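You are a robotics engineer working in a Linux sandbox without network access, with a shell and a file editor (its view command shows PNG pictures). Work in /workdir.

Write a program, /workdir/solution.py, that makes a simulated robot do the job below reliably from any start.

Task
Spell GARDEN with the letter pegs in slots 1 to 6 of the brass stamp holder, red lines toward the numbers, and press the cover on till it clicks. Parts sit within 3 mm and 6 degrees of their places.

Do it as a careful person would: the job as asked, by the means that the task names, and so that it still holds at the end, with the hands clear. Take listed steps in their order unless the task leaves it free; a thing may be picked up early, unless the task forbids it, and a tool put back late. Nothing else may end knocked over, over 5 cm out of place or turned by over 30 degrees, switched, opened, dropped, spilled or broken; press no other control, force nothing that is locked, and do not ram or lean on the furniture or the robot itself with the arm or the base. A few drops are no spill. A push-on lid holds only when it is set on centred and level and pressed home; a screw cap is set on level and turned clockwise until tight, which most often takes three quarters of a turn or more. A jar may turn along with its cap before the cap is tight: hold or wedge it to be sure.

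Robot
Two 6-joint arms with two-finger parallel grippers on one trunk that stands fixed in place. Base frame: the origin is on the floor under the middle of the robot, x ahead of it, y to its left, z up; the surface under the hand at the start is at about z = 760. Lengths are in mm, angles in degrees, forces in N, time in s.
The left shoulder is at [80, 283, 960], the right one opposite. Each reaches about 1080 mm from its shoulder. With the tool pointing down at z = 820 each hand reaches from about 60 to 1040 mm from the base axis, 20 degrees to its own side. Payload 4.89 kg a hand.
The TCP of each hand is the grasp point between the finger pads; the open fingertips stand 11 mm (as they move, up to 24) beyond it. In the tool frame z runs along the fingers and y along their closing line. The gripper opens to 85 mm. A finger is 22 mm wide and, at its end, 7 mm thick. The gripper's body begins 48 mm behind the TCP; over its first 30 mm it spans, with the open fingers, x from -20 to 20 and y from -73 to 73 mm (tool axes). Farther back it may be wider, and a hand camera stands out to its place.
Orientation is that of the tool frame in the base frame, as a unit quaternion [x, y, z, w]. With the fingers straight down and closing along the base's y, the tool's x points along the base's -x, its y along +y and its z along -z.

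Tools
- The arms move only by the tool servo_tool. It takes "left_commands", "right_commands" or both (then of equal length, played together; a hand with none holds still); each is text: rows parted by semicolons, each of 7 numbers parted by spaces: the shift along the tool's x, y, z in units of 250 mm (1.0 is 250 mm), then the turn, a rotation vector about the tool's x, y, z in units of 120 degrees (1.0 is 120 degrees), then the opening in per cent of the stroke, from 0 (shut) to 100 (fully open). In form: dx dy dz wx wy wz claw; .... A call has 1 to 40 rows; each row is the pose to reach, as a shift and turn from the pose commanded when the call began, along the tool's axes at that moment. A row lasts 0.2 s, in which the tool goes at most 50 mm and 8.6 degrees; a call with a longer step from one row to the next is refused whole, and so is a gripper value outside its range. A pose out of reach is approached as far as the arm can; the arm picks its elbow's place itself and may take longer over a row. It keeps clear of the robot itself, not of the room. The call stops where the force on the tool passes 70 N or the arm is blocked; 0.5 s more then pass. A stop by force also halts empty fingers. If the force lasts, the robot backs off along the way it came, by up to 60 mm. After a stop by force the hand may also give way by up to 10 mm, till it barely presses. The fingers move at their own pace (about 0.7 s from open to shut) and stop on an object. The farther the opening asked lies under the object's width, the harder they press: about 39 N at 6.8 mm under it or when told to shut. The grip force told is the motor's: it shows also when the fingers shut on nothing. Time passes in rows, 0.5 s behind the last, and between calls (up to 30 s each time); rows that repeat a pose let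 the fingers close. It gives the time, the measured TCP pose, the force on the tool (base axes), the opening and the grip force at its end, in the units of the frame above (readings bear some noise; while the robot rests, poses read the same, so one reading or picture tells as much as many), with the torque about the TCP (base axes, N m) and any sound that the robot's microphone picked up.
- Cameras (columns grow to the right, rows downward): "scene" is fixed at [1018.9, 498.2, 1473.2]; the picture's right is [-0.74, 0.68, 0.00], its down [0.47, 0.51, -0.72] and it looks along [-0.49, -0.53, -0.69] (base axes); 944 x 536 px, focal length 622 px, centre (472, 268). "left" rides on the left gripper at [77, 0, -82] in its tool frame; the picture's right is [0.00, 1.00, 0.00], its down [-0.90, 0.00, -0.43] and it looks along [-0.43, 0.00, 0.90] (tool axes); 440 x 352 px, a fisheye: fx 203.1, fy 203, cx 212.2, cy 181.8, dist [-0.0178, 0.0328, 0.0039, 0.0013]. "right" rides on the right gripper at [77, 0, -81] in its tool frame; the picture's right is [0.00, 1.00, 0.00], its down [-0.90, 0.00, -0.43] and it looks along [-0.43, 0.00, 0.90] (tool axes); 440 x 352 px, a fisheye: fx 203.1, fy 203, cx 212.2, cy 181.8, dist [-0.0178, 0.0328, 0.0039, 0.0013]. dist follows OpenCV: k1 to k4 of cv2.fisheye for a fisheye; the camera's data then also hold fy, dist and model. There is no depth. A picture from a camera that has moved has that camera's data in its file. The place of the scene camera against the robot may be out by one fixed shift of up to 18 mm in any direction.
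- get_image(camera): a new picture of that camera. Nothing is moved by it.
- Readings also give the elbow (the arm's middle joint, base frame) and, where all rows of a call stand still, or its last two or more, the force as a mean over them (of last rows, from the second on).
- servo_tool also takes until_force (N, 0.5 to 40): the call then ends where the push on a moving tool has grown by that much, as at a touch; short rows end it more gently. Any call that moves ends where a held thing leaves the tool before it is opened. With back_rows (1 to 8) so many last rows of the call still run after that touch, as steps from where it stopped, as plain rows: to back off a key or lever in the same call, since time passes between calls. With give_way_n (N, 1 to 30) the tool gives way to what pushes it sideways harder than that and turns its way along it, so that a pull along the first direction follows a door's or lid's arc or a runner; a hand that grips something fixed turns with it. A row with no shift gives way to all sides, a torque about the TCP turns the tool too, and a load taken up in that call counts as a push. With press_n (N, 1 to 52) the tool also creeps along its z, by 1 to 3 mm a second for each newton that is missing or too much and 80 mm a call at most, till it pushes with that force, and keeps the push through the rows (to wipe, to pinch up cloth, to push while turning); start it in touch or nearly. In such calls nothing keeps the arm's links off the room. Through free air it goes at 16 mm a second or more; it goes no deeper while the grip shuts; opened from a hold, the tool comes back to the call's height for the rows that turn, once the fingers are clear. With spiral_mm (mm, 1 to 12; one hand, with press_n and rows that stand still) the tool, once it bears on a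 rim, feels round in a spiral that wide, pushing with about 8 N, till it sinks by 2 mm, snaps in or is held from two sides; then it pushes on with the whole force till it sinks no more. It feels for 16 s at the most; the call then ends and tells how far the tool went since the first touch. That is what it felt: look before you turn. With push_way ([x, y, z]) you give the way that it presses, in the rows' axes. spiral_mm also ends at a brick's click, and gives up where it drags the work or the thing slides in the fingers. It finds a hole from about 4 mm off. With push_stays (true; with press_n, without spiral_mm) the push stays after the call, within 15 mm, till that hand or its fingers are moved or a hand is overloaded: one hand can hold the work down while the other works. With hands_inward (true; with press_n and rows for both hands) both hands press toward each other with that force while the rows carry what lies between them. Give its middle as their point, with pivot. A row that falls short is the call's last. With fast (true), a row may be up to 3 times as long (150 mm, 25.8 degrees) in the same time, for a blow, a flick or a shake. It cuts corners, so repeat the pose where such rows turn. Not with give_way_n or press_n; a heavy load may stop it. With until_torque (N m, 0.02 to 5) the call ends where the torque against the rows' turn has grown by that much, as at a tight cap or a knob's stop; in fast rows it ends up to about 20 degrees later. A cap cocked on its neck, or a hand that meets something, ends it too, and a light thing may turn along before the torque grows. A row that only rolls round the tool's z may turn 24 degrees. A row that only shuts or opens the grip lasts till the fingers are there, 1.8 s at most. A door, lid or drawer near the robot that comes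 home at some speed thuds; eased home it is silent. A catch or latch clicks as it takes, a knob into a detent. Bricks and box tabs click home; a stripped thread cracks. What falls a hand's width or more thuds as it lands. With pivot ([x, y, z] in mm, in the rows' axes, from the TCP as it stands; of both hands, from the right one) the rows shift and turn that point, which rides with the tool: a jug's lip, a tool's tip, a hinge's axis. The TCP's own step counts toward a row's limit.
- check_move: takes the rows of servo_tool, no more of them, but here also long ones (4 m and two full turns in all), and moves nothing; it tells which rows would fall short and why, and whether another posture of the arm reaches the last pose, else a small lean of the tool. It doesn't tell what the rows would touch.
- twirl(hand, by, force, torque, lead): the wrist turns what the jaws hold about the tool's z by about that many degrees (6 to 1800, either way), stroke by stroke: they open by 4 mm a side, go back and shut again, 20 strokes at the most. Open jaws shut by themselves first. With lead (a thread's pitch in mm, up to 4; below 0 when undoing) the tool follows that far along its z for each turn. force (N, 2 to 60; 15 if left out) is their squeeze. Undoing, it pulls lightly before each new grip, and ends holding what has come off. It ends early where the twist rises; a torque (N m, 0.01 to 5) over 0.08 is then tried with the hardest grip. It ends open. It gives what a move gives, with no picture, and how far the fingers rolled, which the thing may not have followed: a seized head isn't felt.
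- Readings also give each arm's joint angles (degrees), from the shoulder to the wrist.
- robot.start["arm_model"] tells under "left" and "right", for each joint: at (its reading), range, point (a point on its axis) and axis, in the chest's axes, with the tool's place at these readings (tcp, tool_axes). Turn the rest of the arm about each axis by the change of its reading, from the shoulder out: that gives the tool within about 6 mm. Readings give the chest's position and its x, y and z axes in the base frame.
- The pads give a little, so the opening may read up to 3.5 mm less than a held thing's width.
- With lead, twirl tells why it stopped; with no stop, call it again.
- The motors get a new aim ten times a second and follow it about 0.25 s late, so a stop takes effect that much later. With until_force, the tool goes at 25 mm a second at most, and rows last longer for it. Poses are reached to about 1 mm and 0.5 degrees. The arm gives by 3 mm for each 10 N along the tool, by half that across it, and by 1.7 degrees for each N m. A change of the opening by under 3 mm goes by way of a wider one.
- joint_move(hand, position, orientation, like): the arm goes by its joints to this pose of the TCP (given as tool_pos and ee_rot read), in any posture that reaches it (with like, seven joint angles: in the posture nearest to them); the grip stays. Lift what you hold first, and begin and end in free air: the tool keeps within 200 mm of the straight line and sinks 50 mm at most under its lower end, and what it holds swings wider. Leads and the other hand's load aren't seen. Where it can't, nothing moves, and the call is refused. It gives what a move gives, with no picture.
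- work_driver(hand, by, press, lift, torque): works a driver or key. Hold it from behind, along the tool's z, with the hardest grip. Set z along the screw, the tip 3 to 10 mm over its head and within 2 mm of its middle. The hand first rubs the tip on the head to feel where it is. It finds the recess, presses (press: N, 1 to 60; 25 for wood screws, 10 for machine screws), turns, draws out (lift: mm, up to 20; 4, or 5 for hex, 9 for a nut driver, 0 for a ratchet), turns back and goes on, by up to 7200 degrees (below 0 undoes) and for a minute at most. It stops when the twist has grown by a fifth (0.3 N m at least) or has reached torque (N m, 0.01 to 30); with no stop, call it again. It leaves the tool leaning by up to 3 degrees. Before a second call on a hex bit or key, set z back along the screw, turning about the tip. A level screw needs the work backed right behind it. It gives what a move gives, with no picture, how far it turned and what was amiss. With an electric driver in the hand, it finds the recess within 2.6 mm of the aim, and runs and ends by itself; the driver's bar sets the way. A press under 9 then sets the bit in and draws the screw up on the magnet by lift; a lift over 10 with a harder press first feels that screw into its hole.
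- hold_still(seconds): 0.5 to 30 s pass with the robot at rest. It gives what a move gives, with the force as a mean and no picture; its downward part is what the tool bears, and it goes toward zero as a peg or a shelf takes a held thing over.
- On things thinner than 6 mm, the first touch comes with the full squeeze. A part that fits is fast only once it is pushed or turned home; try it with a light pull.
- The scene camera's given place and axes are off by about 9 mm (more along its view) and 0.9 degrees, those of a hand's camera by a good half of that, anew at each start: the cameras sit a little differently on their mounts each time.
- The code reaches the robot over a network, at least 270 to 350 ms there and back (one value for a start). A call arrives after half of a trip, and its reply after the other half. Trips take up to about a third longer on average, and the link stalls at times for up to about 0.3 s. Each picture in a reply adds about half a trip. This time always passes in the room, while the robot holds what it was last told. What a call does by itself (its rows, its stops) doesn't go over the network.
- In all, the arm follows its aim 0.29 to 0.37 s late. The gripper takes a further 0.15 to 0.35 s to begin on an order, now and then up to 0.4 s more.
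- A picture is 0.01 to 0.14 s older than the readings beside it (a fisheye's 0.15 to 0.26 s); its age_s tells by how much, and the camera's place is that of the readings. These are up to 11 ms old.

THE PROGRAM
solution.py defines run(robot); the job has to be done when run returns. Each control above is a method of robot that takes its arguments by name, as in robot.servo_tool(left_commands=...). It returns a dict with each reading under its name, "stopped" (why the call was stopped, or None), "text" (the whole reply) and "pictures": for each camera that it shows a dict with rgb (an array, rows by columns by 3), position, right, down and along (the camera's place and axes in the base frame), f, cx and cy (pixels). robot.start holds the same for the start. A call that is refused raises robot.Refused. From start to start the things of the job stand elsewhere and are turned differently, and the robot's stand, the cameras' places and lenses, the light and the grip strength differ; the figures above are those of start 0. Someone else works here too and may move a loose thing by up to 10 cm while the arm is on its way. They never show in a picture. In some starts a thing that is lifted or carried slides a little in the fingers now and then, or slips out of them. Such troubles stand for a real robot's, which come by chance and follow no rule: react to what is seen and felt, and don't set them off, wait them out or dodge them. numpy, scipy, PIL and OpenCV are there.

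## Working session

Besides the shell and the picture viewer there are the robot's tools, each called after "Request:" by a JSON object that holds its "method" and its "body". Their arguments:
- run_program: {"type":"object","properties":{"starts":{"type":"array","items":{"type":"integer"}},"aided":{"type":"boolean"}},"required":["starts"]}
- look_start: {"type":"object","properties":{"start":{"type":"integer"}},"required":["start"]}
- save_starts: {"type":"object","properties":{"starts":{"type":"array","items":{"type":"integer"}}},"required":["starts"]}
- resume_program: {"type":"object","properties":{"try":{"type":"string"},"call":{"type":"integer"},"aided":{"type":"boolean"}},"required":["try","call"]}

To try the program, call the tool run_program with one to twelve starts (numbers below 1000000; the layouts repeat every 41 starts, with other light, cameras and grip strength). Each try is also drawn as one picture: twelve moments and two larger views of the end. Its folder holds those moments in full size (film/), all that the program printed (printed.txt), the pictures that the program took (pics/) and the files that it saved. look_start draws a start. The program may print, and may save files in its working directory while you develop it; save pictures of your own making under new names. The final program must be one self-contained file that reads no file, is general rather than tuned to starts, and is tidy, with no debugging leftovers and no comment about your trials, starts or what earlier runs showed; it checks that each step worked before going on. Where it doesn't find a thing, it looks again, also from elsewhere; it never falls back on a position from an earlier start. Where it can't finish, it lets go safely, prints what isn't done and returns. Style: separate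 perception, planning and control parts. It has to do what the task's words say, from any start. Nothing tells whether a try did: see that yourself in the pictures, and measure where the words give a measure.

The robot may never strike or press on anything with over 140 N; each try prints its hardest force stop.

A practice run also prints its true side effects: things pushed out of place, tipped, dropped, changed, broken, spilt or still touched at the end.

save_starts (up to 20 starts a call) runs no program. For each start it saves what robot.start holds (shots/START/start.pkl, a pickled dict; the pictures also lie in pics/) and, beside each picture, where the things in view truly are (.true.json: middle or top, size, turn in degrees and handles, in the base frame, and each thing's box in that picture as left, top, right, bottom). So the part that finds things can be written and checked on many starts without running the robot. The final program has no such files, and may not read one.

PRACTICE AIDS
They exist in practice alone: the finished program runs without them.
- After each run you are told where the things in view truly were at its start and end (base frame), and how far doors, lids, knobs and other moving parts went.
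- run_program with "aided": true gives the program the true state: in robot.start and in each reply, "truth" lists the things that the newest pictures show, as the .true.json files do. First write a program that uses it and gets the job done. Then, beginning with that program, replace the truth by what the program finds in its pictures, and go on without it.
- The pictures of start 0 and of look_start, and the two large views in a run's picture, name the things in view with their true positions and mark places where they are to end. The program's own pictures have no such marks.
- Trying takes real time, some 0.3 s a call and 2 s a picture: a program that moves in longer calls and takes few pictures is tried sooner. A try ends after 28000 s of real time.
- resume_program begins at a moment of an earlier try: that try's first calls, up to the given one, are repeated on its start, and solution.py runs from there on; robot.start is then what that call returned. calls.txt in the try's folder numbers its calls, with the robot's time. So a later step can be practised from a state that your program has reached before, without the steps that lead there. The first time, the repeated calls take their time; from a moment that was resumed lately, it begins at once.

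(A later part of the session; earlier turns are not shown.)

Request:
{"method": "run_program", "body": {"starts": [158,159,160,161,162,163,164,166,167,184], "aided": true}}

```text
start 158: the program ran to its end; ended at 588 s after 235 calls; force stops 0; side effects: none; picture: runs/056_start158/film.png
truly, at the start (base frame, mm): stamp holder middle [625.0, 6.0, 777.0], turned -172.0 degrees; letter g peg middle [519.0, 232.0, 786.0], turned 124.0 degrees; letter a peg middle [529.0, 349.0, 786.0], turned -5.0 degrees; letter r peg middle [607.0, -122.0, 786.0], turned -166.0 degrees; letter d peg middle [703.0, 217.0, 786.0], turned -178.0 degrees; letter e peg middle [568.0, 300.0, 786.0], turned 57.0 degrees; letter n peg middle [533.0, -246.0, 786.0], turned 66.0 degrees; clear cover middle [682.0, -146.0, 789.0], turned 104.0 degrees; letter t peg middle [622.0, 349.0, 786.0], turned -14.0 degrees; letter s peg middle [680.0, 307.0, 786.0], turned 167.0 degrees; first letter board middle [623.0, 317.0, 764.0], turned -98.0 degrees; letter b peg middle [572.0, -194.0, 786.0], turned 92.0 degrees; second letter board middle [627.0, -195.0, 764.0], turned -91.0 degrees; square acrylic block middle [802.0, -122.0, 770.0], turned -77.0 degrees; long lettering stamp middle [802.0, -122.0, 764.0], turned 103.0 degrees; ink pad lid middle [864.0, -228.0, 766.0], turned -4.0 degrees
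truly, at the end (base frame, mm): stamp holder middle [625.0, 6.0, 777.0], turned -172.0 degrees; letter g peg middle [680.0, 11.0, 779.0], turned -172.0 degrees; letter a peg middle [658.0, 7.0, 779.0], turned -172.0 degrees; letter r peg middle [636.0, 4.0, 779.0], turned -172.0 degrees; letter d peg middle [614.0, 1.0, 779.0], turned -172.0 degrees; letter e peg middle [593.0, -2.0, 779.0], turned -172.0 degrees; letter n peg middle [571.0, -4.0, 779.0], turned -172.0 degrees; clear cover middle [625.0, 3.0, 805.0], turned -172.0 degrees; letter t peg middle [622.0, 349.0, 786.0], turned -14.0 degrees; first letter board middle [623.0, 317.0, 764.0], turned -98.0 degrees; letter s peg middle [680.0, 307.0, 786.0], turned 167.0 degrees; white tag middle [790.0, -560.0, 760.0], turned -96.0 degrees; letter b peg middle [572.0, -194.0, 786.0], turned 92.0 degrees; second letter board middle [627.0, -195.0, 764.0], turned -91.0 degrees; heat tool switch middle [910.0, -571.0, 820.0], slid to 0.0 (shut 0.0, open 12.0)
truly, parts that move: heat tool switch slides from 0 (shut) to 12 (open) mm: 0 at the start, 0 to 0 on the way, 0 at the end
set_letter: DROP G at [680.   8. 873.]
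set_letter: DROP G at [608.  76. 855.]
set_cover: DROP cover at [626.   1. 894.]
GARDEN is set and the cover has clicked on.

start 159: the program ran to its end; ended at 576 s after 225 calls; force stops 0; side effects: none; picture: runs/056_start159/film.png
truly, at the start (base frame, mm): stamp holder middle [630.0, 35.0, 777.0], turned -100.0 degrees; letter g peg middle [713.0, 377.0, 786.0], turned -68.0 degrees; letter a peg middle [568.0, 360.0, 786.0], turned -158.0 degrees; letter r peg middle [603.0, -276.0, 786.0], turned -107.0 degrees; letter d peg middle [637.0, 262.0, 786.0], turned -99.0 degrees; letter e peg middle [697.0, 165.0, 778.0], turned 176.0 degrees; letter n peg middle [624.0, -74.0, 778.0], turned 88.0 degrees; clear cover middle [521.0, -84.0, 785.0], turned 86.0 degrees; letter b peg middle [575.0, -190.0, 786.0], turned 93.0 degrees; letter t peg middle [643.0, 354.0, 786.0], turned -6.0 degrees; second letter board middle [630.0, -190.0, 764.0], turned -90.0 degrees; first letter board middle [648.0, 322.0, 764.0], turned -90.0 degrees; letter s peg middle [706.0, 320.0, 786.0], turned 175.0 degrees; square acrylic block middle [802.0, -122.0, 770.0], turned -77.0 degrees; long lettering stamp middle [802.0, -122.0, 764.0], turned 103.0 degrees
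truly, at the end (base frame, mm): stamp holder middle [631.0, 35.0, 777.0], turned -100.0 degrees; letter g peg middle [643.0, 88.0, 779.0], turned -100.0 degrees; letter a peg middle [639.0, 66.0, 779.0], turned -100.0 degrees; letter r peg middle [635.0, 45.0, 779.0], turned -99.0 degrees; letter d peg middle [631.0, 23.0, 779.0], turned -100.0 degrees; letter e peg middle [628.0, 2.0, 779.0], turned -100.0 degrees; letter n peg middle [624.0, -20.0, 779.0], turned -100.0 degrees; clear cover middle [634.0, 34.0, 805.0], turned 80.0 degrees; letter t peg middle [643.0, 354.0, 786.0], turned -6.0 degrees; first letter board middle [648.0, 322.0, 764.0], turned -90.0 degrees; letter s peg middle [706.0, 320.0, 786.0], turned 175.0 degrees; white tag middle [790.0, -560.0, 760.0], turned -96.0 degrees; letter b peg middle [575.0, -190.0, 786.0], turned 93.0 degrees; second letter board middle [630.0, -190.0, 764.0], turned -90.0 degrees
truly, parts that move: heat tool switch slides from 0 (shut) to 12 (open) mm: 0 at the start, 0 to 0 on the way, 0 at the end
set_letter: DROP N at [626. -40. 883.]
set_letter: DROP N at [623. -21. 869.]
set_cover: DROP cover at [576. -22. 883.]
GARDEN is set and the cover has clicked on.

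start 160: the program ran to its end; ended at 680 s after 273 calls; force stops 0; side effects: none; picture: runs/056_start160/film.png
truly, at the start (base frame, mm): stamp holder middle [692.0, 81.0, 777.0], turned 44.0 degrees; letter g peg middle [687.0, 243.0, 786.0], turned -114.0 degrees; letter a peg middle [616.0, 244.0, 786.0], turned -5.0 degrees; letter r peg middle [634.0, -175.0, 786.0], turned 98.0 degrees; letter d peg middle [765.0, 415.0, 786.0], turned 82.0 degrees; letter e peg middle [580.0, 359.0, 786.0], turned -22.0 degrees; letter n peg middle [569.0, -276.0, 770.0], turned 78.0 degrees; clear cover middle [685.0, -169.0, 793.0], turned 93.0 degrees; letter b peg middle [583.0, -144.0, 786.0], turned 94.0 degrees; second letter board middle [638.0, -143.0, 764.0], turned -89.0 degrees; letter t peg middle [673.0, 357.0, 786.0], turned -9.0 degrees; first letter board middle [677.0, 325.0, 764.0], turned -93.0 degrees; letter s peg middle [734.0, 320.0, 786.0], turned 172.0 degrees; square acrylic block middle [852.0, -72.0, 770.0], turned -77.0 degrees; long lettering stamp middle [852.0, -72.0, 764.0], turned 103.0 degrees
truly, at the end (base frame, mm): stamp holder middle [691.0, 81.0, 777.0], turned 44.0 degrees; letter g peg middle [650.0, 45.0, 779.0], turned 45.0 degrees; letter a peg middle [666.0, 60.0, 779.0], turned 44.0 degrees; letter r peg middle [682.0, 76.0, 779.0], turned 44.0 degrees; letter d peg middle [697.0, 91.0, 779.0], turned 44.0 degrees; letter e peg middle [713.0, 106.0, 779.0], turned 44.0 degrees; letter n peg middle [729.0, 122.0, 779.0], turned 45.0 degrees; clear cover middle [689.0, 83.0, 805.0], turned 44.0 degrees; letter t peg middle [673.0, 357.0, 786.0], turned -9.0 degrees; first letter board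 middle [677.0, 325.0, 764.0], turned -93.0 degrees; letter s peg middle [734.0, 320.0, 786.0], turned 172.0 degrees; white tag middle [840.0, -510.0, 760.0], turned -96.0 degrees; letter b peg middle [583.0, -144.0, 786.0], turned 94.0 degrees
set_letter: DROP A at [630. 205. 882.]
set_letter: DROP R at [683.  77. 882.]
set_letter: DROP E at [596. 330. 882.]
set_cover: DROP cover at [ 685. -126.  884.]
GARDEN is set and the cover has clicked on.

start 161: the program ran to its end; ended at 1240 s after 464 calls; force stops 0; side effects: wd n on the floor; picture: runs/056_start161/film.png
truly, at the start (base frame, mm): stamp holder middle [698.0, 66.0, 777.0], turned 154.0 degrees; letter g peg middle [626.0, 216.0, 786.0], turned 24.0 degrees; letter a peg middle [760.0, 152.0, 770.0], turned -83.0 degrees; letter r peg middle [596.0, -105.0, 786.0], turned 93.0 degrees; letter d peg middle [596.0, 318.0, 786.0], turned -19.0 degrees; letter e peg middle [676.0, 212.0, 786.0], turned 81.0 degrees; letter n peg middle [829.0, -254.0, 773.0], turned 72.0 degrees; clear cover middle [589.0, -303.0, 789.0], turned 87.0 degrees; letter b peg middle [625.0, -190.0, 786.0], turned 93.0 degrees; second letter board middle [680.0, -190.0, 764.0], turned -90.0 degrees; letter t peg middle [646.0, 315.0, 786.0], turned 6.0 degrees; square acrylic block middle [852.0, -122.0, 770.0], turned -77.0 degrees; long lettering stamp middle [852.0, -122.0, 764.0], turned 103.0 degrees; first letter board middle [658.0, 285.0, 764.0], turned -78.0 degrees; letter s peg middle [715.0, 295.0, 786.0], turned -173.0 degrees; ink pad lid middle [914.0, -228.0, 766.0], turned -4.0 degrees
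truly, at the end (base frame, mm): stamp holder middle [698.0, 66.0, 777.0], turned 154.0 degrees; letter g peg middle [746.0, 39.0, 779.0], turned 154.0 degrees; letter a peg middle [726.0, 49.0, 779.0], turned 154.0 degrees; letter r peg middle [707.0, 58.0, 779.0], turned 154.0 degrees; letter d peg middle [687.0, 68.0, 779.0], turned 154.0 degrees; letter e peg middle [667.0, 77.0, 779.0], turned 155.0 degrees; letter n peg middle [389.0, 10.0, 13.0], turned -177.0 degrees; clear cover middle [589.0, -303.0, 789.0], turned 87.0 degrees; letter t peg middle [646.0, 315.0, 786.0], turned 6.0 degrees; first letter board middle [658.0, 285.0, 764.0], turned -78.0 degrees; letter s peg middle [715.0, 295.0, 786.0], turned -173.0 degrees; white tag middle [840.0, -560.0, 760.0], turned -96.0 degrees; letter b peg middle [625.0, -190.0, 786.0], turned 93.0 degrees; second letter board middle [680.0, -190.0, 764.0], turned -90.0 degrees
truly, parts that move: heat tool switch slides from 0 (shut) to 12 (open) mm: 0 at the start, 0 to 0 on the way, 0 at the end
set_letter: the left hand lost what it held
set_letter: DROP A at [598.  43. 882.]
set_letter: DROP D at [621. 252. 883.]
set_letter: DROP D at [686.  68. 870.]
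set_letter: the way into the holder is not free
set_letter: the right hand lost what it held
set_letter: the peg N is not to be seen
set_letter: the peg N is not to be seen
set_letter: the peg N is not to be seen
Not done: N is not in slot 6; the cover is not on

start 162: the program ran to its end; ended at 716 s after 271 calls; force stops 0; side effects: none; picture: runs/056_start162/film.png
truly, at the start (base frame, mm): stamp holder middle [690.0, 56.0, 777.0], turned -105.0 degrees; letter g peg middle [587.0, 340.0, 786.0], turned -11.0 degrees; letter a peg middle [749.0, 306.0, 786.0], turned 104.0 degrees; letter r peg middle [681.0, -54.0, 770.0], turned -109.0 degrees; letter d peg middle [785.0, 186.0, 778.0], turned 75.0 degrees; letter e peg middle [684.0, 349.0, 786.0], turned -123.0 degrees; letter n peg middle [693.0, -339.0, 773.0], turned -11.0 degrees; clear cover middle [712.0, -197.0, 793.0], turned -96.0 degrees; letter t peg middle [645.0, 302.0, 786.0], turned -9.0 degrees; letter s peg middle [706.0, 265.0, 786.0], turned 172.0 degrees; first letter board middle [649.0, 270.0, 764.0], turned -93.0 degrees; letter b peg middle [612.0, -188.0, 786.0], turned 87.0 degrees; second letter board middle [667.0, -193.0, 764.0], turned -96.0 degrees; square acrylic block middle [852.0, -122.0, 770.0], turned -77.0 degrees; long lettering stamp middle [852.0, -122.0, 764.0], turned 103.0 degrees
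truly, at the end (base frame, mm): stamp holder middle [690.0, 57.0, 777.0], turned -106.0 degrees; letter g peg middle [708.0, 109.0, 779.0], turned -107.0 degrees; letter a peg middle [702.0, 87.0, 779.0], turned -106.0 degrees; letter r peg middle [696.0, 66.0, 779.0], turned -106.0 degrees; letter d peg middle [690.0, 45.0, 779.0], turned -106.0 degrees; letter e peg middle [684.0, 24.0, 779.0], turned -106.0 degrees; letter n peg middle [678.0, 3.0, 779.0], turned -106.0 degrees; clear cover middle [693.0, 56.0, 805.0], turned -106.0 degrees; letter t peg middle [645.0, 302.0, 786.0], turned -9.0 degrees; first letter board middle [649.0, 270.0, 764.0], turned -93.0 degrees; letter s peg middle [706.0, 265.0, 786.0], turned 172.0 degrees; white tag middle [840.0, -560.0, 760.0], turned -96.0 degrees; letter b peg middle [612.0, -188.0, 786.0], turned 87.0 degrees; second letter board middle [667.0, -193.0, 764.0], turned -96.0 degrees
truly, parts that move: heat tool switch slides from 0 (shut) to 12 (open) mm: 0 at the start, 0 to 0 on the way, 0 at the end
set_letter: the right hand lost what it held
set_letter: DROP R at [618.  13. 882.]
set_letter: DROP R at [616.  13. 882.]
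set_letter: DROP R at [696.  64. 882.]
GARDEN is set and the cover has clicked on.

start 163: the program ran to its end; ended at 1132 s after 428 calls; force stops 0; side effects: none; picture: runs/056_start163/film.png
truly, at the start (base frame, mm): stamp holder middle [657.0, -6.0, 777.0], turned -58.0 degrees; letter g peg middle [729.0, 292.0, 786.0], turned 55.0 degrees; letter a peg middle [581.0, 288.0, 786.0], turned 101.0 degrees; letter r peg middle [594.0, -386.0, 770.0], turned -99.0 degrees; letter d peg middle [638.0, 145.0, 786.0], turned 139.0 degrees; letter e peg middle [741.0, 204.0, 770.0], turned -179.0 degrees; letter n peg middle [752.0, -305.0, 770.0], turned -11.0 degrees; clear cover middle [630.0, -264.0, 793.0], turned 88.0 degrees; letter t peg middle [622.0, 255.0, 786.0], turned -20.0 degrees; letter s peg middle [675.0, 207.0, 786.0], turned 161.0 degrees; first letter board middle [619.0, 223.0, 764.0], turned -104.0 degrees; letter b peg middle [552.0, -230.0, 786.0], turned 89.0 degrees; second letter board middle [607.0, -234.0, 764.0], turned -94.0 degrees; square acrylic block middle [802.0, -172.0, 770.0], turned -77.0 degrees; long lettering stamp middle [802.0, -172.0, 764.0], turned 103.0 degrees; pink ledger card middle [866.0, 33.0, 763.0], turned -82.0 degrees
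truly, at the end (base frame, mm): stamp holder middle [656.0, -6.0, 777.0], turned -58.0 degrees; letter g peg middle [629.0, 42.0, 779.0], turned -58.0 degrees; letter a peg middle [641.0, 23.0, 779.0], turned -58.0 degrees; letter r peg middle [653.0, 5.0, 779.0], turned -58.0 degrees; letter d peg middle [665.0, -14.0, 779.0], turned -58.0 degrees; letter e peg middle [676.0, -32.0, 779.0], turned -58.0 degrees; letter n peg middle [688.0, -51.0, 779.0], turned -58.0 degrees; clear cover middle [659.0, -4.0, 805.0], turned 122.0 degrees; letter b peg middle [552.0, -230.0, 786.0], turned 89.0 degrees; letter t peg middle [622.0, 255.0, 786.0], turned -20.0 degrees; white tag middle [790.0, -610.0, 760.0], turned -96.0 degrees; second letter board middle [607.0, -234.0, 764.0], turned -94.0 degrees; first letter board middle [619.0, 223.0, 764.0], turned -104.0 degrees; letter s peg middle [675.0, 207.0, 786.0], turned 161.0 degrees
truly, parts that move: heat tool switch slides from 0 (shut) to 12 (open) mm: 0 at the start, 0 to 0 on the way, 0 at the end
set_letter: DROP G at [699. 216. 882.]
set_letter: DROP A at [591. 247. 882.]
set_letter: DROP None at [ 591. -408.  881.]
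set_letter: the right hand lost what it held
set_letter: the left hand lost what it held
set_cover: DROP cover at [650. -90. 887.]
GARDEN is set and the cover has clicked on.

start 164: the program ran to its end; ended at 1268 s after 456 calls; force stops 0; side effects: none; picture: runs/056_start164/film.png
truly, at the start (base frame, mm): stamp holder middle [720.0, -21.0, 777.0], turned -105.0 degrees; letter g peg middle [828.0, 206.0, 773.0], turned -172.0 degrees; letter a peg middle [733.0, 104.0, 770.0], turned 60.0 degrees; letter r peg middle [641.0, -420.0, 778.0], turned 174.0 degrees; letter d peg middle [647.0, 323.0, 786.0], turned 104.0 degrees; letter e peg middle [628.0, 158.0, 786.0], turned -81.0 degrees; letter n peg middle [623.0, -198.0, 786.0], turned -52.0 degrees; clear cover middle [713.0, -245.0, 793.0], turned -93.0 degrees; letter b peg middle [613.0, -240.0, 786.0], turned 90.0 degrees; second letter board middle [668.0, -243.0, 764.0], turned -93.0 degrees; letter t peg middle [671.0, 269.0, 786.0], turned 3.0 degrees; letter s peg middle [738.0, 245.0, 786.0], turned -176.0 degrees; first letter board middle [681.0, 238.0, 764.0], turned -81.0 degrees; square acrylic block middle [852.0, -172.0, 770.0], turned -77.0 degrees; long lettering stamp middle [852.0, -172.0, 764.0], turned 103.0 degrees; ink pad lid middle [914.0, -278.0, 766.0], turned -4.0 degrees
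truly, at the end (base frame, mm): stamp holder middle [720.0, -21.0, 777.0], turned -105.0 degrees; letter g peg middle [737.0, 32.0, 779.0], turned -105.0 degrees; letter a peg middle [732.0, 10.0, 779.0], turned -105.0 degrees; letter r peg middle [726.0, -11.0, 779.0], turned -105.0 degrees; letter d peg middle [720.0, -32.0, 779.0], turned -105.0 degrees; letter e peg middle [714.0, -53.0, 779.0], turned -105.0 degrees; letter n peg middle [709.0, -75.0, 779.0], turned -105.0 degrees; clear cover middle [723.0, -22.0, 805.0], turned -105.0 degrees; letter b peg middle [613.0, -240.0, 786.0], turned 90.0 degrees; letter t peg middle [671.0, 269.0, 786.0], turned 3.0 degrees; second letter board middle [668.0, -243.0, 764.0], turned -93.0 degrees; first letter board middle [681.0, 238.0, 764.0], turned -81.0 degrees; white tag middle [840.0, -610.0, 760.0], turned -96.0 degrees; letter s peg middle [738.0, 245.0, 786.0], turned -176.0 degrees
truly, parts that move: heat tool switch slides from 0 (shut) to 12 (open) mm: 0 at the start, 0 to 0 on the way, 0 at the end
set_letter: DROP G at [607.  82. 853.]
set_letter: DROP None at [590.  65. 882.]
set_letter: DROP A at [661.  66. 882.]
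set_cover: DROP cover at [726. -23. 890.]
GARDEN is set and the cover has clicked on.

start 166: the program ran to its end; ended at 687 s after 271 calls; force stops 0; side effects: none; picture: runs/056_start166/film.png
truly, at the start (base frame, mm): stamp holder middle [657.0, 85.0, 777.0], turned -73.0 degrees; letter g peg middle [726.0, 341.0, 786.0], turned 7.0 degrees; letter a peg middle [540.0, 309.0, 786.0], turned -144.0 degrees; letter r peg middle [539.0, -29.0, 778.0], turned 25.0 degrees; letter d peg middle [548.0, 250.0, 786.0], turned -51.0 degrees; letter e peg middle [698.0, 174.0, 773.0], turned -171.0 degrees; letter n peg middle [569.0, -251.0, 786.0], turned 83.0 degrees; clear cover middle [694.0, -251.0, 789.0], turned -32.0 degrees; letter s peg middle [683.0, 328.0, 786.0], turned 167.0 degrees; letter t peg middle [626.0, 370.0, 786.0], turned -14.0 degrees; first letter board middle [626.0, 338.0, 764.0], turned -98.0 degrees; letter b peg middle [553.0, -155.0, 786.0], turned 83.0 degrees; second letter board middle [607.0, -165.0, 764.0], turned -100.0 degrees; square acrylic block middle [802.0, -72.0, 770.0], turned -77.0 degrees; long lettering stamp middle [802.0, -72.0, 764.0], turned 103.0 degrees; pink ledger card middle [866.0, 133.0, 763.0], turned -82.0 degrees
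truly, at the end (base frame, mm): stamp holder middle [656.0, 85.0, 777.0], turned -72.0 degrees; letter g peg middle [643.0, 138.0, 779.0], turned -73.0 degrees; letter a peg middle [649.0, 117.0, 779.0], turned -72.0 degrees; letter r peg middle [655.0, 96.0, 779.0], turned -72.0 degrees; letter d peg middle [662.0, 75.0, 779.0], turned -72.0 degrees; letter e peg middle [669.0, 54.0, 779.0], turned -73.0 degrees; letter n peg middle [675.0, 33.0, 779.0], turned -73.0 degrees; clear cover middle [659.0, 86.0, 805.0], turned -72.0 degrees; letter t peg middle [626.0, 370.0, 786.0], turned -14.0 degrees; first letter board middle [626.0, 338.0, 764.0], turned -98.0 degrees; letter s peg middle [683.0, 328.0, 786.0], turned 167.0 degrees; white tag middle [790.0, -510.0, 760.0], turned -96.0 degrees; letter b peg middle [553.0, -155.0, 786.0], turned 83.0 degrees; second letter board middle [607.0, -165.0, 764.0], turned -100.0 degrees; heat tool switch middle [910.0, -521.0, 820.0], slid to 0.0 (shut 0.0, open 12.0)
truly, parts that move: heat tool switch slides from 0 (shut) to 12 (open) mm: 0 at the start, 0 to 0 on the way, 0 at the end
set_letter: DROP G at [660. 178. 882.]
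set_letter: DROP E at [602. -56. 881.]
set_letter: DROP E at [670.  51. 870.]
GARDEN is set and the cover has clicked on.

start 167: the program ran to its end; ended at 1036 s after 382 calls; force stops 0; side effects: none; picture: runs/056_start167/film.png
truly, at the start (base frame, mm): stamp holder middle [629.0, 54.0, 777.0], turned -80.0 degrees; letter g peg middle [577.0, 248.0, 786.0], turned -176.0 degrees; letter a peg middle [731.0, 224.0, 786.0], turned 60.0 degrees; letter r peg middle [752.0, -248.0, 770.0], turned 2.0 degrees; letter d peg middle [603.0, 365.0, 786.0], turned 86.0 degrees; letter e peg middle [516.0, 159.0, 778.0], turned -150.0 degrees; letter n peg middle [589.0, -313.0, 770.0], turned 68.0 degrees; clear cover middle [629.0, -75.0, 793.0], turned 0.0 degrees; letter t peg middle [623.0, 317.0, 786.0], turned -1.0 degrees; letter s peg middle [689.0, 289.0, 786.0], turned -180.0 degrees; letter b peg middle [559.0, -159.0, 786.0], turned 85.0 degrees; first letter board middle [631.0, 285.0, 764.0], turned -85.0 degrees; second letter board middle [613.0, -167.0, 764.0], turned -98.0 degrees; square acrylic block middle [802.0, -122.0, 770.0], turned -77.0 degrees; long lettering stamp middle [802.0, -122.0, 764.0], turned 103.0 degrees; No 7 number stamp middle [991.0, 378.0, 769.0], turned -80.0 degrees
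truly, at the end (base frame, mm): stamp holder middle [629.0, 54.0, 777.0], turned -79.0 degrees; letter g peg middle [623.0, 108.0, 779.0], turned -79.0 degrees; letter a peg middle [627.0, 87.0, 779.0], turned -79.0 degrees; letter r peg middle [630.0, 65.0, 779.0], turned -79.0 degrees; letter d peg middle [635.0, 44.0, 779.0], turned -79.0 degrees; letter e peg middle [638.0, 22.0, 779.0], turned -79.0 degrees; letter n peg middle [643.0, 0.0, 779.0], turned -80.0 degrees; clear cover middle [632.0, 55.0, 805.0], turned -79.0 degrees; letter t peg middle [623.0, 317.0, 786.0], turned -1.0 degrees; first letter board middle [631.0, 285.0, 764.0], turned -85.0 degrees; letter s peg middle [689.0, 289.0, 786.0], turned -180.0 degrees; white tag middle [790.0, -560.0, 760.0], turned -96.0 degrees; letter b peg middle [559.0, -159.0, 786.0], turned 85.0 degrees; second letter board middle [613.0, -167.0, 764.0], turned -98.0 degrees
truly, parts that move: heat tool switch slides from 0 (shut) to 12 (open) mm: 0 at the start, 0 to 0 on the way, 0 at the end
set_letter: DROP G at [611. 143. 881.]
set_letter: DROP G at [640. 201. 882.]
set_letter: DROP G at [603.  74. 881.]
set_cover: DROP cover at [632.  54. 890.]
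GARDEN is set and the cover has clicked on.

start 184: the program ran to its end; ended at 759 s after 297 calls; force stops 0; side effects: none; picture: runs/056_start184/film.png
truly, at the start (base frame, mm): stamp holder middle [700.0, -75.0, 777.0], turned -89.0 degrees; letter g peg middle [730.0, 178.0, 770.0], turned 176.0 degrees; letter a peg middle [696.0, 74.0, 786.0], turned 165.0 degrees; letter r peg middle [585.0, -182.0, 778.0], turned -173.0 degrees; letter d peg middle [605.0, 252.0, 786.0], turned -111.0 degrees; letter e peg middle [645.0, 296.0, 773.0], turned 20.0 degrees; letter n peg middle [607.0, -305.0, 786.0], turned 177.0 degrees; clear cover middle [654.0, -328.0, 793.0], turned -81.0 degrees; letter t peg middle [603.0, 184.0, 786.0], turned -11.0 degrees; letter b peg middle [555.0, -343.0, 786.0], turned 102.0 degrees; letter s peg middle [662.0, 145.0, 786.0], turned 170.0 degrees; second letter board middle [610.0, -335.0, 764.0], turned -81.0 degrees; first letter board middle [605.0, 152.0, 764.0], turned -95.0 degrees; square acrylic block middle [802.0, -222.0, 770.0], turned -77.0 degrees; long lettering stamp middle [802.0, -222.0, 764.0], turned 103.0 degrees; ink pad lid middle [864.0, -328.0, 766.0], turned -4.0 degrees
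truly, at the end (base frame, mm): stamp holder middle [700.0, -74.0, 777.0], turned -90.0 degrees; letter g peg middle [703.0, -19.0, 779.0], turned -89.0 degrees; letter a peg middle [703.0, -41.0, 779.0], turned -90.0 degrees; letter r peg middle [703.0, -63.0, 779.0], turned -90.0 degrees; letter d peg middle [703.0, -86.0, 779.0], turned -90.0 degrees; letter e peg middle [703.0, -107.0, 779.0], turned -89.0 degrees; letter n peg middle [704.0, -130.0, 779.0], turned -89.0 degrees; clear cover middle [703.0, -74.0, 805.0], turned 90.0 degrees; letter b peg middle [555.0, -343.0, 786.0], turned 102.0 degrees; second letter board middle [610.0, -335.0, 764.0], turned -81.0 degrees; letter t peg middle [603.0, 184.0, 786.0], turned -11.0 degrees; first letter board middle [605.0, 152.0, 764.0], turned -95.0 degrees
set_letter: the peg is not where it was
set_letter: DROP R at [557. -99. 881.]
set_cover: DROP cover at [703. -75. 886.]
GARDEN is set and the cover has clicked on.
```

```bash
cd /workdir && cat build.sh && wc -l parts/* && cp -r parts tmp/parts_056 && tail -40 runs/056_start161/notes.txt
```

```text
#!/bin/bash
# build.sh [final]
cd /workdir; cat parts/[a-y]_*.py > solution.py; [ "$1" = final ] || cat debug_tail.py >> solution.py; python -m py_compile solution.py && wc -l solution.py
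  155 parts/a_geometry.py
   65 parts/b_shapes.py
  271 parts/c_views.py
  195 parts/d_holder.py
  364 parts/e_pegs.py
  361 parts/f_planning.py
  111 parts/g_control.py
  523 parts/h_job.py
 2045 total
1103.0     view148 left survey/overviews/look [556.3 151.2 927.9]
1106.3     view149 left survey/overviews/look [848.2 153.4 929.1]
1109.5     view150 left survey/overviews/look [698.3 347.7 930.2]
1112.6     view151 left survey/overviews/look [558.  540.7 930.5]
1115.5     view152 left survey/overviews/look [775.7 556.7 929.9]
1122.7     view153 right survey/overviews/look [560.  -38.3 922.4]
1126.0     view154 right survey/overviews/look [852.3 -40.1 919.8]
1129.2     view155 right survey/overviews/look [ 701.2 -242.5  920. ]
1132.3     view156 right survey/overviews/look [ 561.6 -457.7  919.8]
1135.5     view157 right survey/overviews/look [ 798.4 -457.1  919.9]
1135.5     < find_cover <[ 589.45 -303.78  787.87] yaw 86.7 z[-0.   -0.05  1.  ]> cpu 13.1
1135.5     < find_pegs [Peg(T mid [645.94 314.91 788.05] yaw 6.4 z[0. 0. 1.] like 0.97 ev 0.81)
            Peg(B mid [ 625.01 -190.28  787.66] yaw 91.9 z[0. 0. 1.] like 0.98 ev 1.44)
            Peg(S mid [714.79 294.83 786.99] yaw -171.9 z[0. 0. 1.] like 0.96 ev 1.38)] cpu 10.1
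1135.5    > survey [{'left': [(805, 60), (615, 60), (615, 250), (805, 250), (805, 440), (615, 440)], 'right': [(805, -130), (615, -130), (615, -340), (805, -340)]}]
1169.0     view158 left survey/overviews/look [813.4  59.5 881.6]
1172.8     view159 left survey/overviews/look [628.8  62.3 880.5]
1176.5     view160 left survey/overviews/look [627.1 250.9 881. ]
1180.2     view161 left survey/overviews/look [815.7 248.9 882.3]
1184.0     view162 left survey/overviews/look [818.2 441.6 881.4]
1187.8     view163 left survey/overviews/look [626.8 441.2 884.2]
1194.9     view164 right survey/overviews/look [ 820.4 -128.1  872. ]
1198.7     view165 right survey/overviews/look [ 630.4 -127.3  871.9]
1202.4     view166 right survey/overviews/look [ 630.3 -338.5  869.8]
1206.2     view167 right survey/overviews/look [ 819.5 -338.4  873.6]
1206.2     < find_cover <[ 589.33 -303.46  788.52] yaw 86.6 z[-0.   -0.05  1.  ]> cpu 10.8
1206.2     < find_pegs [Peg(S mid [714.88 295.   786.98] yaw -172.7 z[0. 0. 1.] like 0.98 ev 1.54)
            Peg(B mid [ 625.13 -190.24  787.31] yaw 92.7 z[0. 0. 1.] like 0.99 ev 1.40)
            Peg(T mid [645.85 314.97 787.48] yaw 7.1 z[0. 0. 1.] like 0.97 ev 0.98)] cpu 7.8
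1206.2  PRINT set_letter: the peg N is not to be seen
1206.2  > proofread []
1232.3   view168 right persist/proofread/look [713.5 102.6 841.8]
1232.3   < track_holder <[696.96  63.2  780.28] yaw 154.3 z[0. 0. 1.]> cpu 0.1
1232.3   < letters_seated {0: np.float64(0.9837110797531678), 1: np.float64(0.9882377068725011), 2: np.float64(0.9908236303145932), 3: np.float64(0.9855068467902711), 4: np.float64(0.9914120213334536)} cpu 0.0
1232.3  > restore [S]
1232.3  > restore [T]
1232.3  > restore [B]
1239.4    . right 1 {} [ 502.4 -532.3  978.8] err [ 2.58 -2.29 -1.48] F [-0.3, 0.2, -0.4] M [0.0, 0.0, -0.01] w 85.0 0.1 []
1239.4  PRINT Not done: N is not in slot 6; the cover is not on
1239.4  END real 1109 cpu 224
```

```bash
cd /workdir && cat parts/f_planning.py
```

```text
# ======================================================================================
# Planning: what is known, paths, reach, grips
# ======================================================================================

SAFE_HEIGHT = 60.0     # nothing in the working area stands higher above the table
TRAVEL_HEIGHT = 122.0  # at this height of the TCP the hand and its load clear all that
FULL_OPENING = 85.0


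class Scene:
    """What is known of the table and the things on it."""

    def __init__(self):
        self.table, self.holder, self.cover = NOMINAL_TABLE, None, None
        self.filled, self.pegs, self.spots = (), [], []
        self.spare_homes = {}

    def seat(self, slot):
        return self.holder @ seat(slot)

    def peg(self, letter):
        return max((peg for peg in self.pegs if peg.letter == letter), key=lambda peg: peg.likeness, default=None)

    def set_pegs(self, pegs):
        """Each letter exists once: of two pegs that seem to bear it, the upright or better read one keeps it."""
        self.pegs, known = pegs, {WORD[slot] for slot in self.filled}
        for peg in sorted(pegs, key=lambda peg: (not peg.upright, -peg.likeness)):
            peg.letter = None if peg.letter in known else peg.letter
            known.add(peg.letter)

    def solids(self, *without):
        """All things on the table but the given ones."""
        solid = sum((PEG.at(seat(slot)) for slot in self.filled), HOLDER).at(self.holder)
        if self.cover and self.cover not in without:
            solid += COVER.at(self.cover)
        return sum((peg.solid for peg in self.pegs if peg not in without), solid)

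    def even_under(self, solid):
        """Is the ground even all along a thing, from the one to the other of its last two boxes?"""
        points = np.linspace(*solid.centres[-2:], 9)
        return norm((points[:, None] - self.spots)[..., :2]).min(1).max() < 15

    def shortfall(self, solid):
        """How much higher a solid has to be to pass over everything."""
        return max(0.0, self.table + SAFE_HEIGHT - solid.corners[..., 2].min())


def tool_turn(yaw, tilt=0.0):
    """The tool pointing down, turned by yaw; a positive tilt raises its camera."""
    return rot_z(yaw) @ rot([0, tilt, 0]) @ DOWN


def lean_and_yaw(R):
    """A tool's orientation as its lean from the vertical (a rotation vector) and its yaw."""
    axis = np.cross(-UP, R[:, 2])
    lean = unit(axis) * np.degrees(np.arctan2(norm(axis), -R[2, 2]))
    return lean, Pose(R=rot(-lean) @ R @ DOWN).yaw


def line(a, b, step, long_way=False):
    """Tool poses from a to b, each within one row's reach of the one before."""
    (lean_a, yaw_a), (lean_b, yaw_b) = lean_and_yaw(a.R), lean_and_yaw(b.R)
    spin = wrap(yaw_b - yaw_a)
    spin -= 360.0 * np.sign(spin) * long_way
    count = int(np.ceil(max(norm(b.p - a.p) / step, (abs(spin) + norm(lean_b - lean_a)) / 8.3, 1)))
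    return [Pose(a.p + t * (b.p - a.p), rot(lean_a + t * (lean_b - lean_a)) @ tool_turn(yaw_a + t * spin))
            for t in np.arange(1, count + 1) / count]


class Kinematics:
    """The joints of one arm, from the robot's own model."""

    def __init__(self, start, side):
        model = start["arm_model"][side]
        chest = Pose(start["chest position"], np.transpose(start["chest axes"]))
        self.used = [i for i, (low, high) in enumerate(model["range"]) if high > low]
        self.zero = np.array(model["at"])[self.used]
        self.low, self.high = np.array(model["range"])[self.used].T
        self.points = chest(np.array(model["point"])[self.used])
        self.axes = unit(np.array(model["axis"])[self.used] @ chest.R.T)
        self.tool = chest @ Pose(model["tcp"], np.transpose(model["tool_axes"]))
        self.base = self.points[0]

    def forward(self, q):
        link, points, axes = Pose(), [], []
        for point, axis, angle in zip(self.points, self.axes, q - self.zero):
            points.append(link(point))
            axes.append(link.R @ axis)
            R = rot(axis * angle)
            link = link @ Pose(point - R @ point, R)
        return link @ self.tool, np.array(points), np.array(axes)

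    def solve(self, goal, q):
        """Joint angles near q that put the tool at the goal, or None."""
        for _ in range(20):
            tool, points, axes = self.forward(q)
            error = np.r_[goal.p - tool.p, 300.0 * np.radians(turn_of(goal.R @ tool.R.T))]
            if norm(error) < 0.5:
                return q
            J = np.hstack([np.cross(axes, tool.p - points), 300.0 * axes]).T
            step = np.degrees(np.linalg.solve(J.T @ J + 25.0 * np.eye(len(q)), J.T @ error))
            q = q + step / max(1.0, np.abs(step).max() / 20.0)
        return None

    def within_limits(self, q, margin):
        return q is not None and np.all(q > self.low + margin) and np.all(q < self.high - margin)

    def reaches(self, goal, table):
        """Can the tool take this pose with travel to spare in each joint and the wrist above the things?"""
        q = self.zero.copy()
        q[0] += self.axes[0, 2] * wrap(heading(goal.p - self.base) - heading(self.tool.p - self.base))
        q[-1] += self.axes[-1, 2] * wrap(lean_and_yaw(goal.R)[1] - lean_and_yaw(self.forward(q)[0].R)[1])
        q = self.solve(goal, q)
        if q is None:
            return False
        q[-1] = wrap(q[-1])
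        return self.within_limits(q, 9.0) and self.forward(q)[1][3:5, 2].min() > table + SAFE_HEIGHT + 65

    def follow(self, poses, q):
        for pose in poses:
            q = self.solve(pose, q)
            if not self.within_limits(q, 1.0):
                return None
        return q

    def route(self, pose, q, legs):
        """Poses along legs (end, step), turning the way round that the wrist allows; None if it can't."""
        poses = []
        for end, step in legs:
            ways = ((way, self.follow(way, q)) for way in (line(pose, end, step, long) for long in (False, True)))
            way, q = next((option for option in ways if option[1] is not None), (None, None))
            if way is None:
                return None
            poses, pose = poses + way + [end], end
        return poses


@dataclass(eq=False)
class Grip:
    """A way to hold a thing: the tool's pose in the thing's frame, and the width between the pads."""
    solid: Boxes
    tool: Pose
    width: float
    cost: float = 0.0


@dataclass
class Pickup:
    """A grip that one arm can take on a thing where it lies, coming in with this opening."""
    side: str
    grip: Grip
    opening: float
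    cost: float


def head_grip(turn, tilt, depth, offset=0.0, cost=0.0):
    """A grip on a peg's head, with the fingertips depth beyond its middle and offset along its x."""
    R, width = tool_turn(turn, tilt), HEAD_SIZE[turn % 180 == 0]
    return Grip(PEG, Pose([offset, 0, -HEAD_LENGTH / 2] + R[:, 2] * (depth - fingertip(width)), R), width, cost)


def end_grip(roll, side, depth, offset):
    """A grip on both ends of a peg, with the fingertips depth beyond its axis and offset across it."""
    R = rot_z(roll) @ rot([90 * side, 0, 0])
    return Grip(PEG, Pose(PEG_MIDDLE + R @ [offset, 0, depth - fingertip(PEG_LENGTH)], R), PEG_LENGTH,
                2.0 + abs(offset) / 6 - depth / 6)


def cover_grip(turn, tilt, depth, part=KNOB, radius=KNOB_RADIUS, cost=0.0):
    """A grip on a round part of the cover, with the fingertips depth beyond its middle."""
    R, width = tool_turn(turn, tilt), 2 * radius
    return Grip(COVER, Pose(part + R[:, 2] * (depth - fingertip(width)), R), width, cost)


def free_side(slot, filled):
    """The way along the row, +1 or -1, that leads off a seated neighbour; 0 if there is none."""
    return (slot - 1 in filled) - (slot + 1 in filled)


def setting_grips(slot, filled):
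    """Grips to set a peg with: fingers beside the row, off a seated neighbour, camera over the empty slots."""
    offset = 2.0 * free_side(slot, filled)
    return [head_grip(180, 0, 2, offset), head_grip(0, 0, 2, offset, cost=1.0)]


PLAIN_GRIPS = [head_grip(turn, 0, 2) for turn in range(0, 360, 90)]
TURNING_GRIPS = [head_grip(turn, tilt, depth, cost=-depth / 6) for turn in range(0, 360, 90)
                 for tilt in range(-165, 181, 15) for depth in (0, -3)]
END_GRIPS = [end_grip(roll, side, depth, offset) for roll in range(0, 360, 30) for side in (-1, 1)
             for depth in (0, -3) for offset in (0, -7, 7)]
KNOB_GRIPS = [cover_grip(turn, 0, 9.5) for turn in (90, 270)]
TILTED_KNOB_GRIPS = [cover_grip(turn, tilt, 6) for turn in (90, 270) for tilt in (*range(-90, 91, 15), -66, 66)]
FOOT_GRIPS = [cover_grip(turn, tilt, 7, foot, FOOT_RADIUS, cost=2.0) for foot in FEET for turn in (90, 270)
              for tilt in (-120, -105, -90, 90, 105, 120)]
RELEASE_LEANS = {0: 0, 90: 1, 105: 1}  # lean at which a thing may be let go: the quarter turns it then lacks


def quarter_turns(R):
    """How many quarter turns a thing with this attitude lacks to stand upright."""
    return 0 if R[2, 2] > 0.985 else 1 if R[2, 2] > -0.6 else 2


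def resting(solid, R, spot):
    """The pose in which a solid with this attitude rests with its middle over the spot."""
    corners = solid.at(Pose(R=R)).corners.reshape(-1, 3)
    return Pose(spot - np.r_[corners.mean(0)[:2], corners[:, 2].min()], R)


class Planner:
    """Chooses arms, grips and places for what the scene holds."""

    def __init__(self, scene, kinematics):
        self.scene, self.kinematics, self.failed = scene, kinematics, []

    def reaches(self, side, tool):
        """Can the arm take this pose, and the one above it from which it travels?"""
        above = tool.at_height(max(tool.p[2], self.scene.table + TRAVEL_HEIGHT))
        return all(self.kinematics[side].reaches(pose, self.scene.table) for pose in (above, tool))

    def approach(self, tool, opening):
        """The tool drawn back along its fingers until the hand is above everything."""
        back = self.scene.shortfall(hand(opening).at(tool)) / -tool.R[2, 2]
        return tool @ Pose([0, 0, -max(back, 25.0)])

    def room(self, tool, opening, obstacles=NOTHING):
        """The hand's clearance in this pose and on its way in; all but the fingers keep well off the table."""
        heights = hand(opening).at(tool).corners[..., 2].min(1) - self.scene.table
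        room = min(heights[:4].min(), heights[4:].min() - 17)
        for back in (0, 12, 30, 55):
            solid = hand(opening).at(tool @ Pose([0, 0, -back]))
            room = min(room, solid[:4].gap(obstacles), solid[4:].gap(obstacles) - 4)
        return room

    def pickups(self, pose, grips, obstacles, least_room):
        """The ways to pick up a thing, the best first."""
        found = []
        for grip in grips:
            tool = pose @ grip.tool
            lean = norm(lean_and_yaw(tool.R)[0])
            if lean > 55 or abs(tool.R[2, 1]) > 0.45:
                continue
            room, opening = max((min(self.room(tool, grip.width + play, obstacles), play / 2), grip.width + play)
                                for play in (7, 12))
            if room < least_room:
                continue
            tried = sum(is_at(tool, other, 12, 20) for other in self.failed)
            cost = grip.cost + lean / 40 + 0.6 * (6 - room) + 4 * tried
            found += [Pickup(side, grip, opening, cost + norm(tool.p - arm.base) / 300)
                      for side, arm in self.kinematics.items()
                      if self.reaches(side, tool) and self.reaches(side, self.approach(tool, opening))]
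        return sorted(found, key=lambda pickup: pickup.cost)

    def delivery(self, pose, grips, goal, obstacles, least_room=2.0):
        """A pickup with which the thing can go straight to its goal, or None."""
        return next((pickup for pickup in self.pickups(pose, grips, obstacles, least_room)
                     if self.reaches(pickup.side, goal @ pickup.grip.tool)), None)

    def releases(self, grip, lacking):
        """Tilts of the tool at which a thing in this grip can be let go to lack so many quarter turns."""
        for tilt in sorted(range(-45, 61, 15), key=abs):
            R = tool_turn(0, tilt) @ grip.tool.R.T
            lean = np.degrees(np.arccos(np.clip(R[2, 2], -1, 1)))
            if RELEASE_LEANS.get(15 * round(lean / 15)) == lacking and np.abs(R[2]).max() > 0.95:
                if self.room(resting(grip.solid, R, self.scene.table * UP) @ grip.tool, grip.width + 10) > 3:
                    yield tilt

    def places(self, side, grip, tilt, tool, obstacles):
        """Poses in which an arm can put down what it holds, the handiest from this tool pose first."""
        yaw = lean_and_yaw(tool.R)[1]
        middle = np.mean([arm.base for arm in self.kinematics.values()], 0)

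        def effort(spot):
            return norm(spot - tool.p) / 250 + norm(spot - middle) / 150 + max(0.0, 600 - spot[0]) / 40

        taken = []
        for spot in sorted(self.scene.spots, key=effort):
            free = Boxes.spanning((-1, 1, -1, 1, 0, 30)).at(Pose(spot)).gap(obstacles, 45.0) >= 45
            if free and len(taken) < 14 and all(norm(spot - other) > 50 for other in taken):
                taken.append(spot)
        poses = [resting(grip.solid, tool_turn(yaw + spin, tilt) @ grip.tool.R.T, spot)
                 for spot in taken for spin in sorted(range(-150, 181, 30), key=abs)]
        for pose in sorted(poses, key=lambda pose: not self.scene.even_under(grip.solid.at(pose))):
            there, solid = pose @ grip.tool, grip.solid.at(pose)
            if (np.abs(solid.corners[..., 0] - 640).max() < 120 and solid.gap(obstacles) > 12
                    and self.room(there, grip.width + 10, obstacles) > 3
                    and self.reaches(side, there) and self.reaches(side, self.approach(there, grip.width + 10))):
                yield pose

    def refuges(self, side, grip, tool):
        """Poses in which to put down something that can't be brought to its goal."""
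        tilt = next(itertools.chain(self.releases(grip, 0), self.releases(grip, 1)), 0)
        return self.places(side, grip, tilt, tool, self.scene.solids())

    def workable(self, pose, grips, goal, obstacles):
        """Could a peg let go in this pose be brought to its goal, or else be stood up, with the next grip?"""
        if quarter_turns(pose.R) == 0:
            return self.delivery(pose, grips, goal, obstacles)
        axis = unit(np.cross(UP, pose.R[:, 2]))
        flat = resting(PEG, rot(axis * np.degrees(np.arcsin(pose.R[2, 2]))) @ pose.R,
                       np.r_[pose(PEG_MIDDLE)[:2], self.scene.table])
        return self.pickups(flat, self.standing_grips[PEG], obstacles, 3.0)

    @cached_property
    def standing_grips(self):
        """For a peg and for the cover: the grips from which it can be let go upright."""
        return {grips[0].solid: [grip for grip in grips if list(self.releases(grip, 0))]
                for grips in (TURNING_GRIPS, TILTED_KNOB_GRIPS)}

    def relay(self, pose, pickups, lacking, obstacles, suits):
        """One of these pickups, and places that suit to put the thing down from it; None if there is none."""
        ways = [(pickup, tilt) for pickup in pickups for tilt in self.releases(pickup.grip, lacking)]
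        for pickup, tilt in sorted(ways, key=lambda way: way[0].cost + abs(way[1]) / 60)[:6]:
            places = filter(suits, self.places(pickup.side, pickup.grip, tilt, pose @ pickup.grip.tool, obstacles))
            first = next(places, None)
            if first:
                return pickup, itertools.chain([first], places)
        return None

    def regrip(self, peg, grips, goal):
        """A relay that brings a peg nearer to a goal that asks for these grips."""
        obstacles = self.scene.solids(peg)
        for least_room in (2.5, 0.5, -2.0):
            pickups = self.pickups(peg.pose, TURNING_GRIPS + END_GRIPS, obstacles, least_room)
            for lacking in range(min(quarter_turns(peg.pose.R), 1) + 1):
                plan = self.relay(peg.pose, pickups, lacking, obstacles,
                                  lambda pose: self.workable(pose, grips, goal, obstacles))
                if plan:
                    return plan
        return None

    def cover_delivery(self, cover):
        """A pickup with which a cover in this pose can go straight on, and its place on the holder; or None."""
        holder, obstacles = self.scene.holder, self.scene.solids(self.scene.cover)
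        turns = sorted((0, 180), key=lambda turn: abs(wrap(holder.yaw + turn - cover.yaw)))
        for place in (Pose(PLATE_HEIGHT * UP, rot_z(turn)) for turn in turns if cover.R[2, 2] > 0.95):
            pickup = self.delivery(cover, KNOB_GRIPS, holder @ place, obstacles, -1.0)
            if pickup:
                return pickup, place
        return None

    def cover_relay(self):
        """A relay that stands the cover where it can be put on from, or else lays it where it can be stood up."""
        cover, obstacles = self.scene.cover, self.scene.solids(self.scene.cover)
        pickups = self.pickups(cover, TILTED_KNOB_GRIPS + FOOT_GRIPS, obstacles, -1.0)

        def lies_handy(pose):
            return pose.R[2, 2] < -0.1 and self.pickups(pose, self.standing_grips[COVER], obstacles, 0.5)

        return (self.relay(cover, pickups, 0, obstacles, self.cover_delivery)
                or self.relay(cover, pickups, 1, obstacles, lies_handy))

    def viewpoint(self, side, mount, target, distance, yaw, tilt):
        """A tool pose from which the camera looks at the target, drawn in to where the arm reaches."""
        R = tool_turn(yaw, tilt)
        tool = Pose(target - R @ mount([0, -0.15 * distance, 0.99 * distance]), R)
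        tool = tool.shifted(self.scene.shortfall(hand(FULL_OPENING).at(tool)) * UP)
        inward = unit((self.kinematics[side].base - tool.p) * [1, 1, 0])
        return next((pose for pose in (tool.shifted(inward * pull) for pull in range(0, 130, 15))
                     if self.reaches(side, pose)), None)
```

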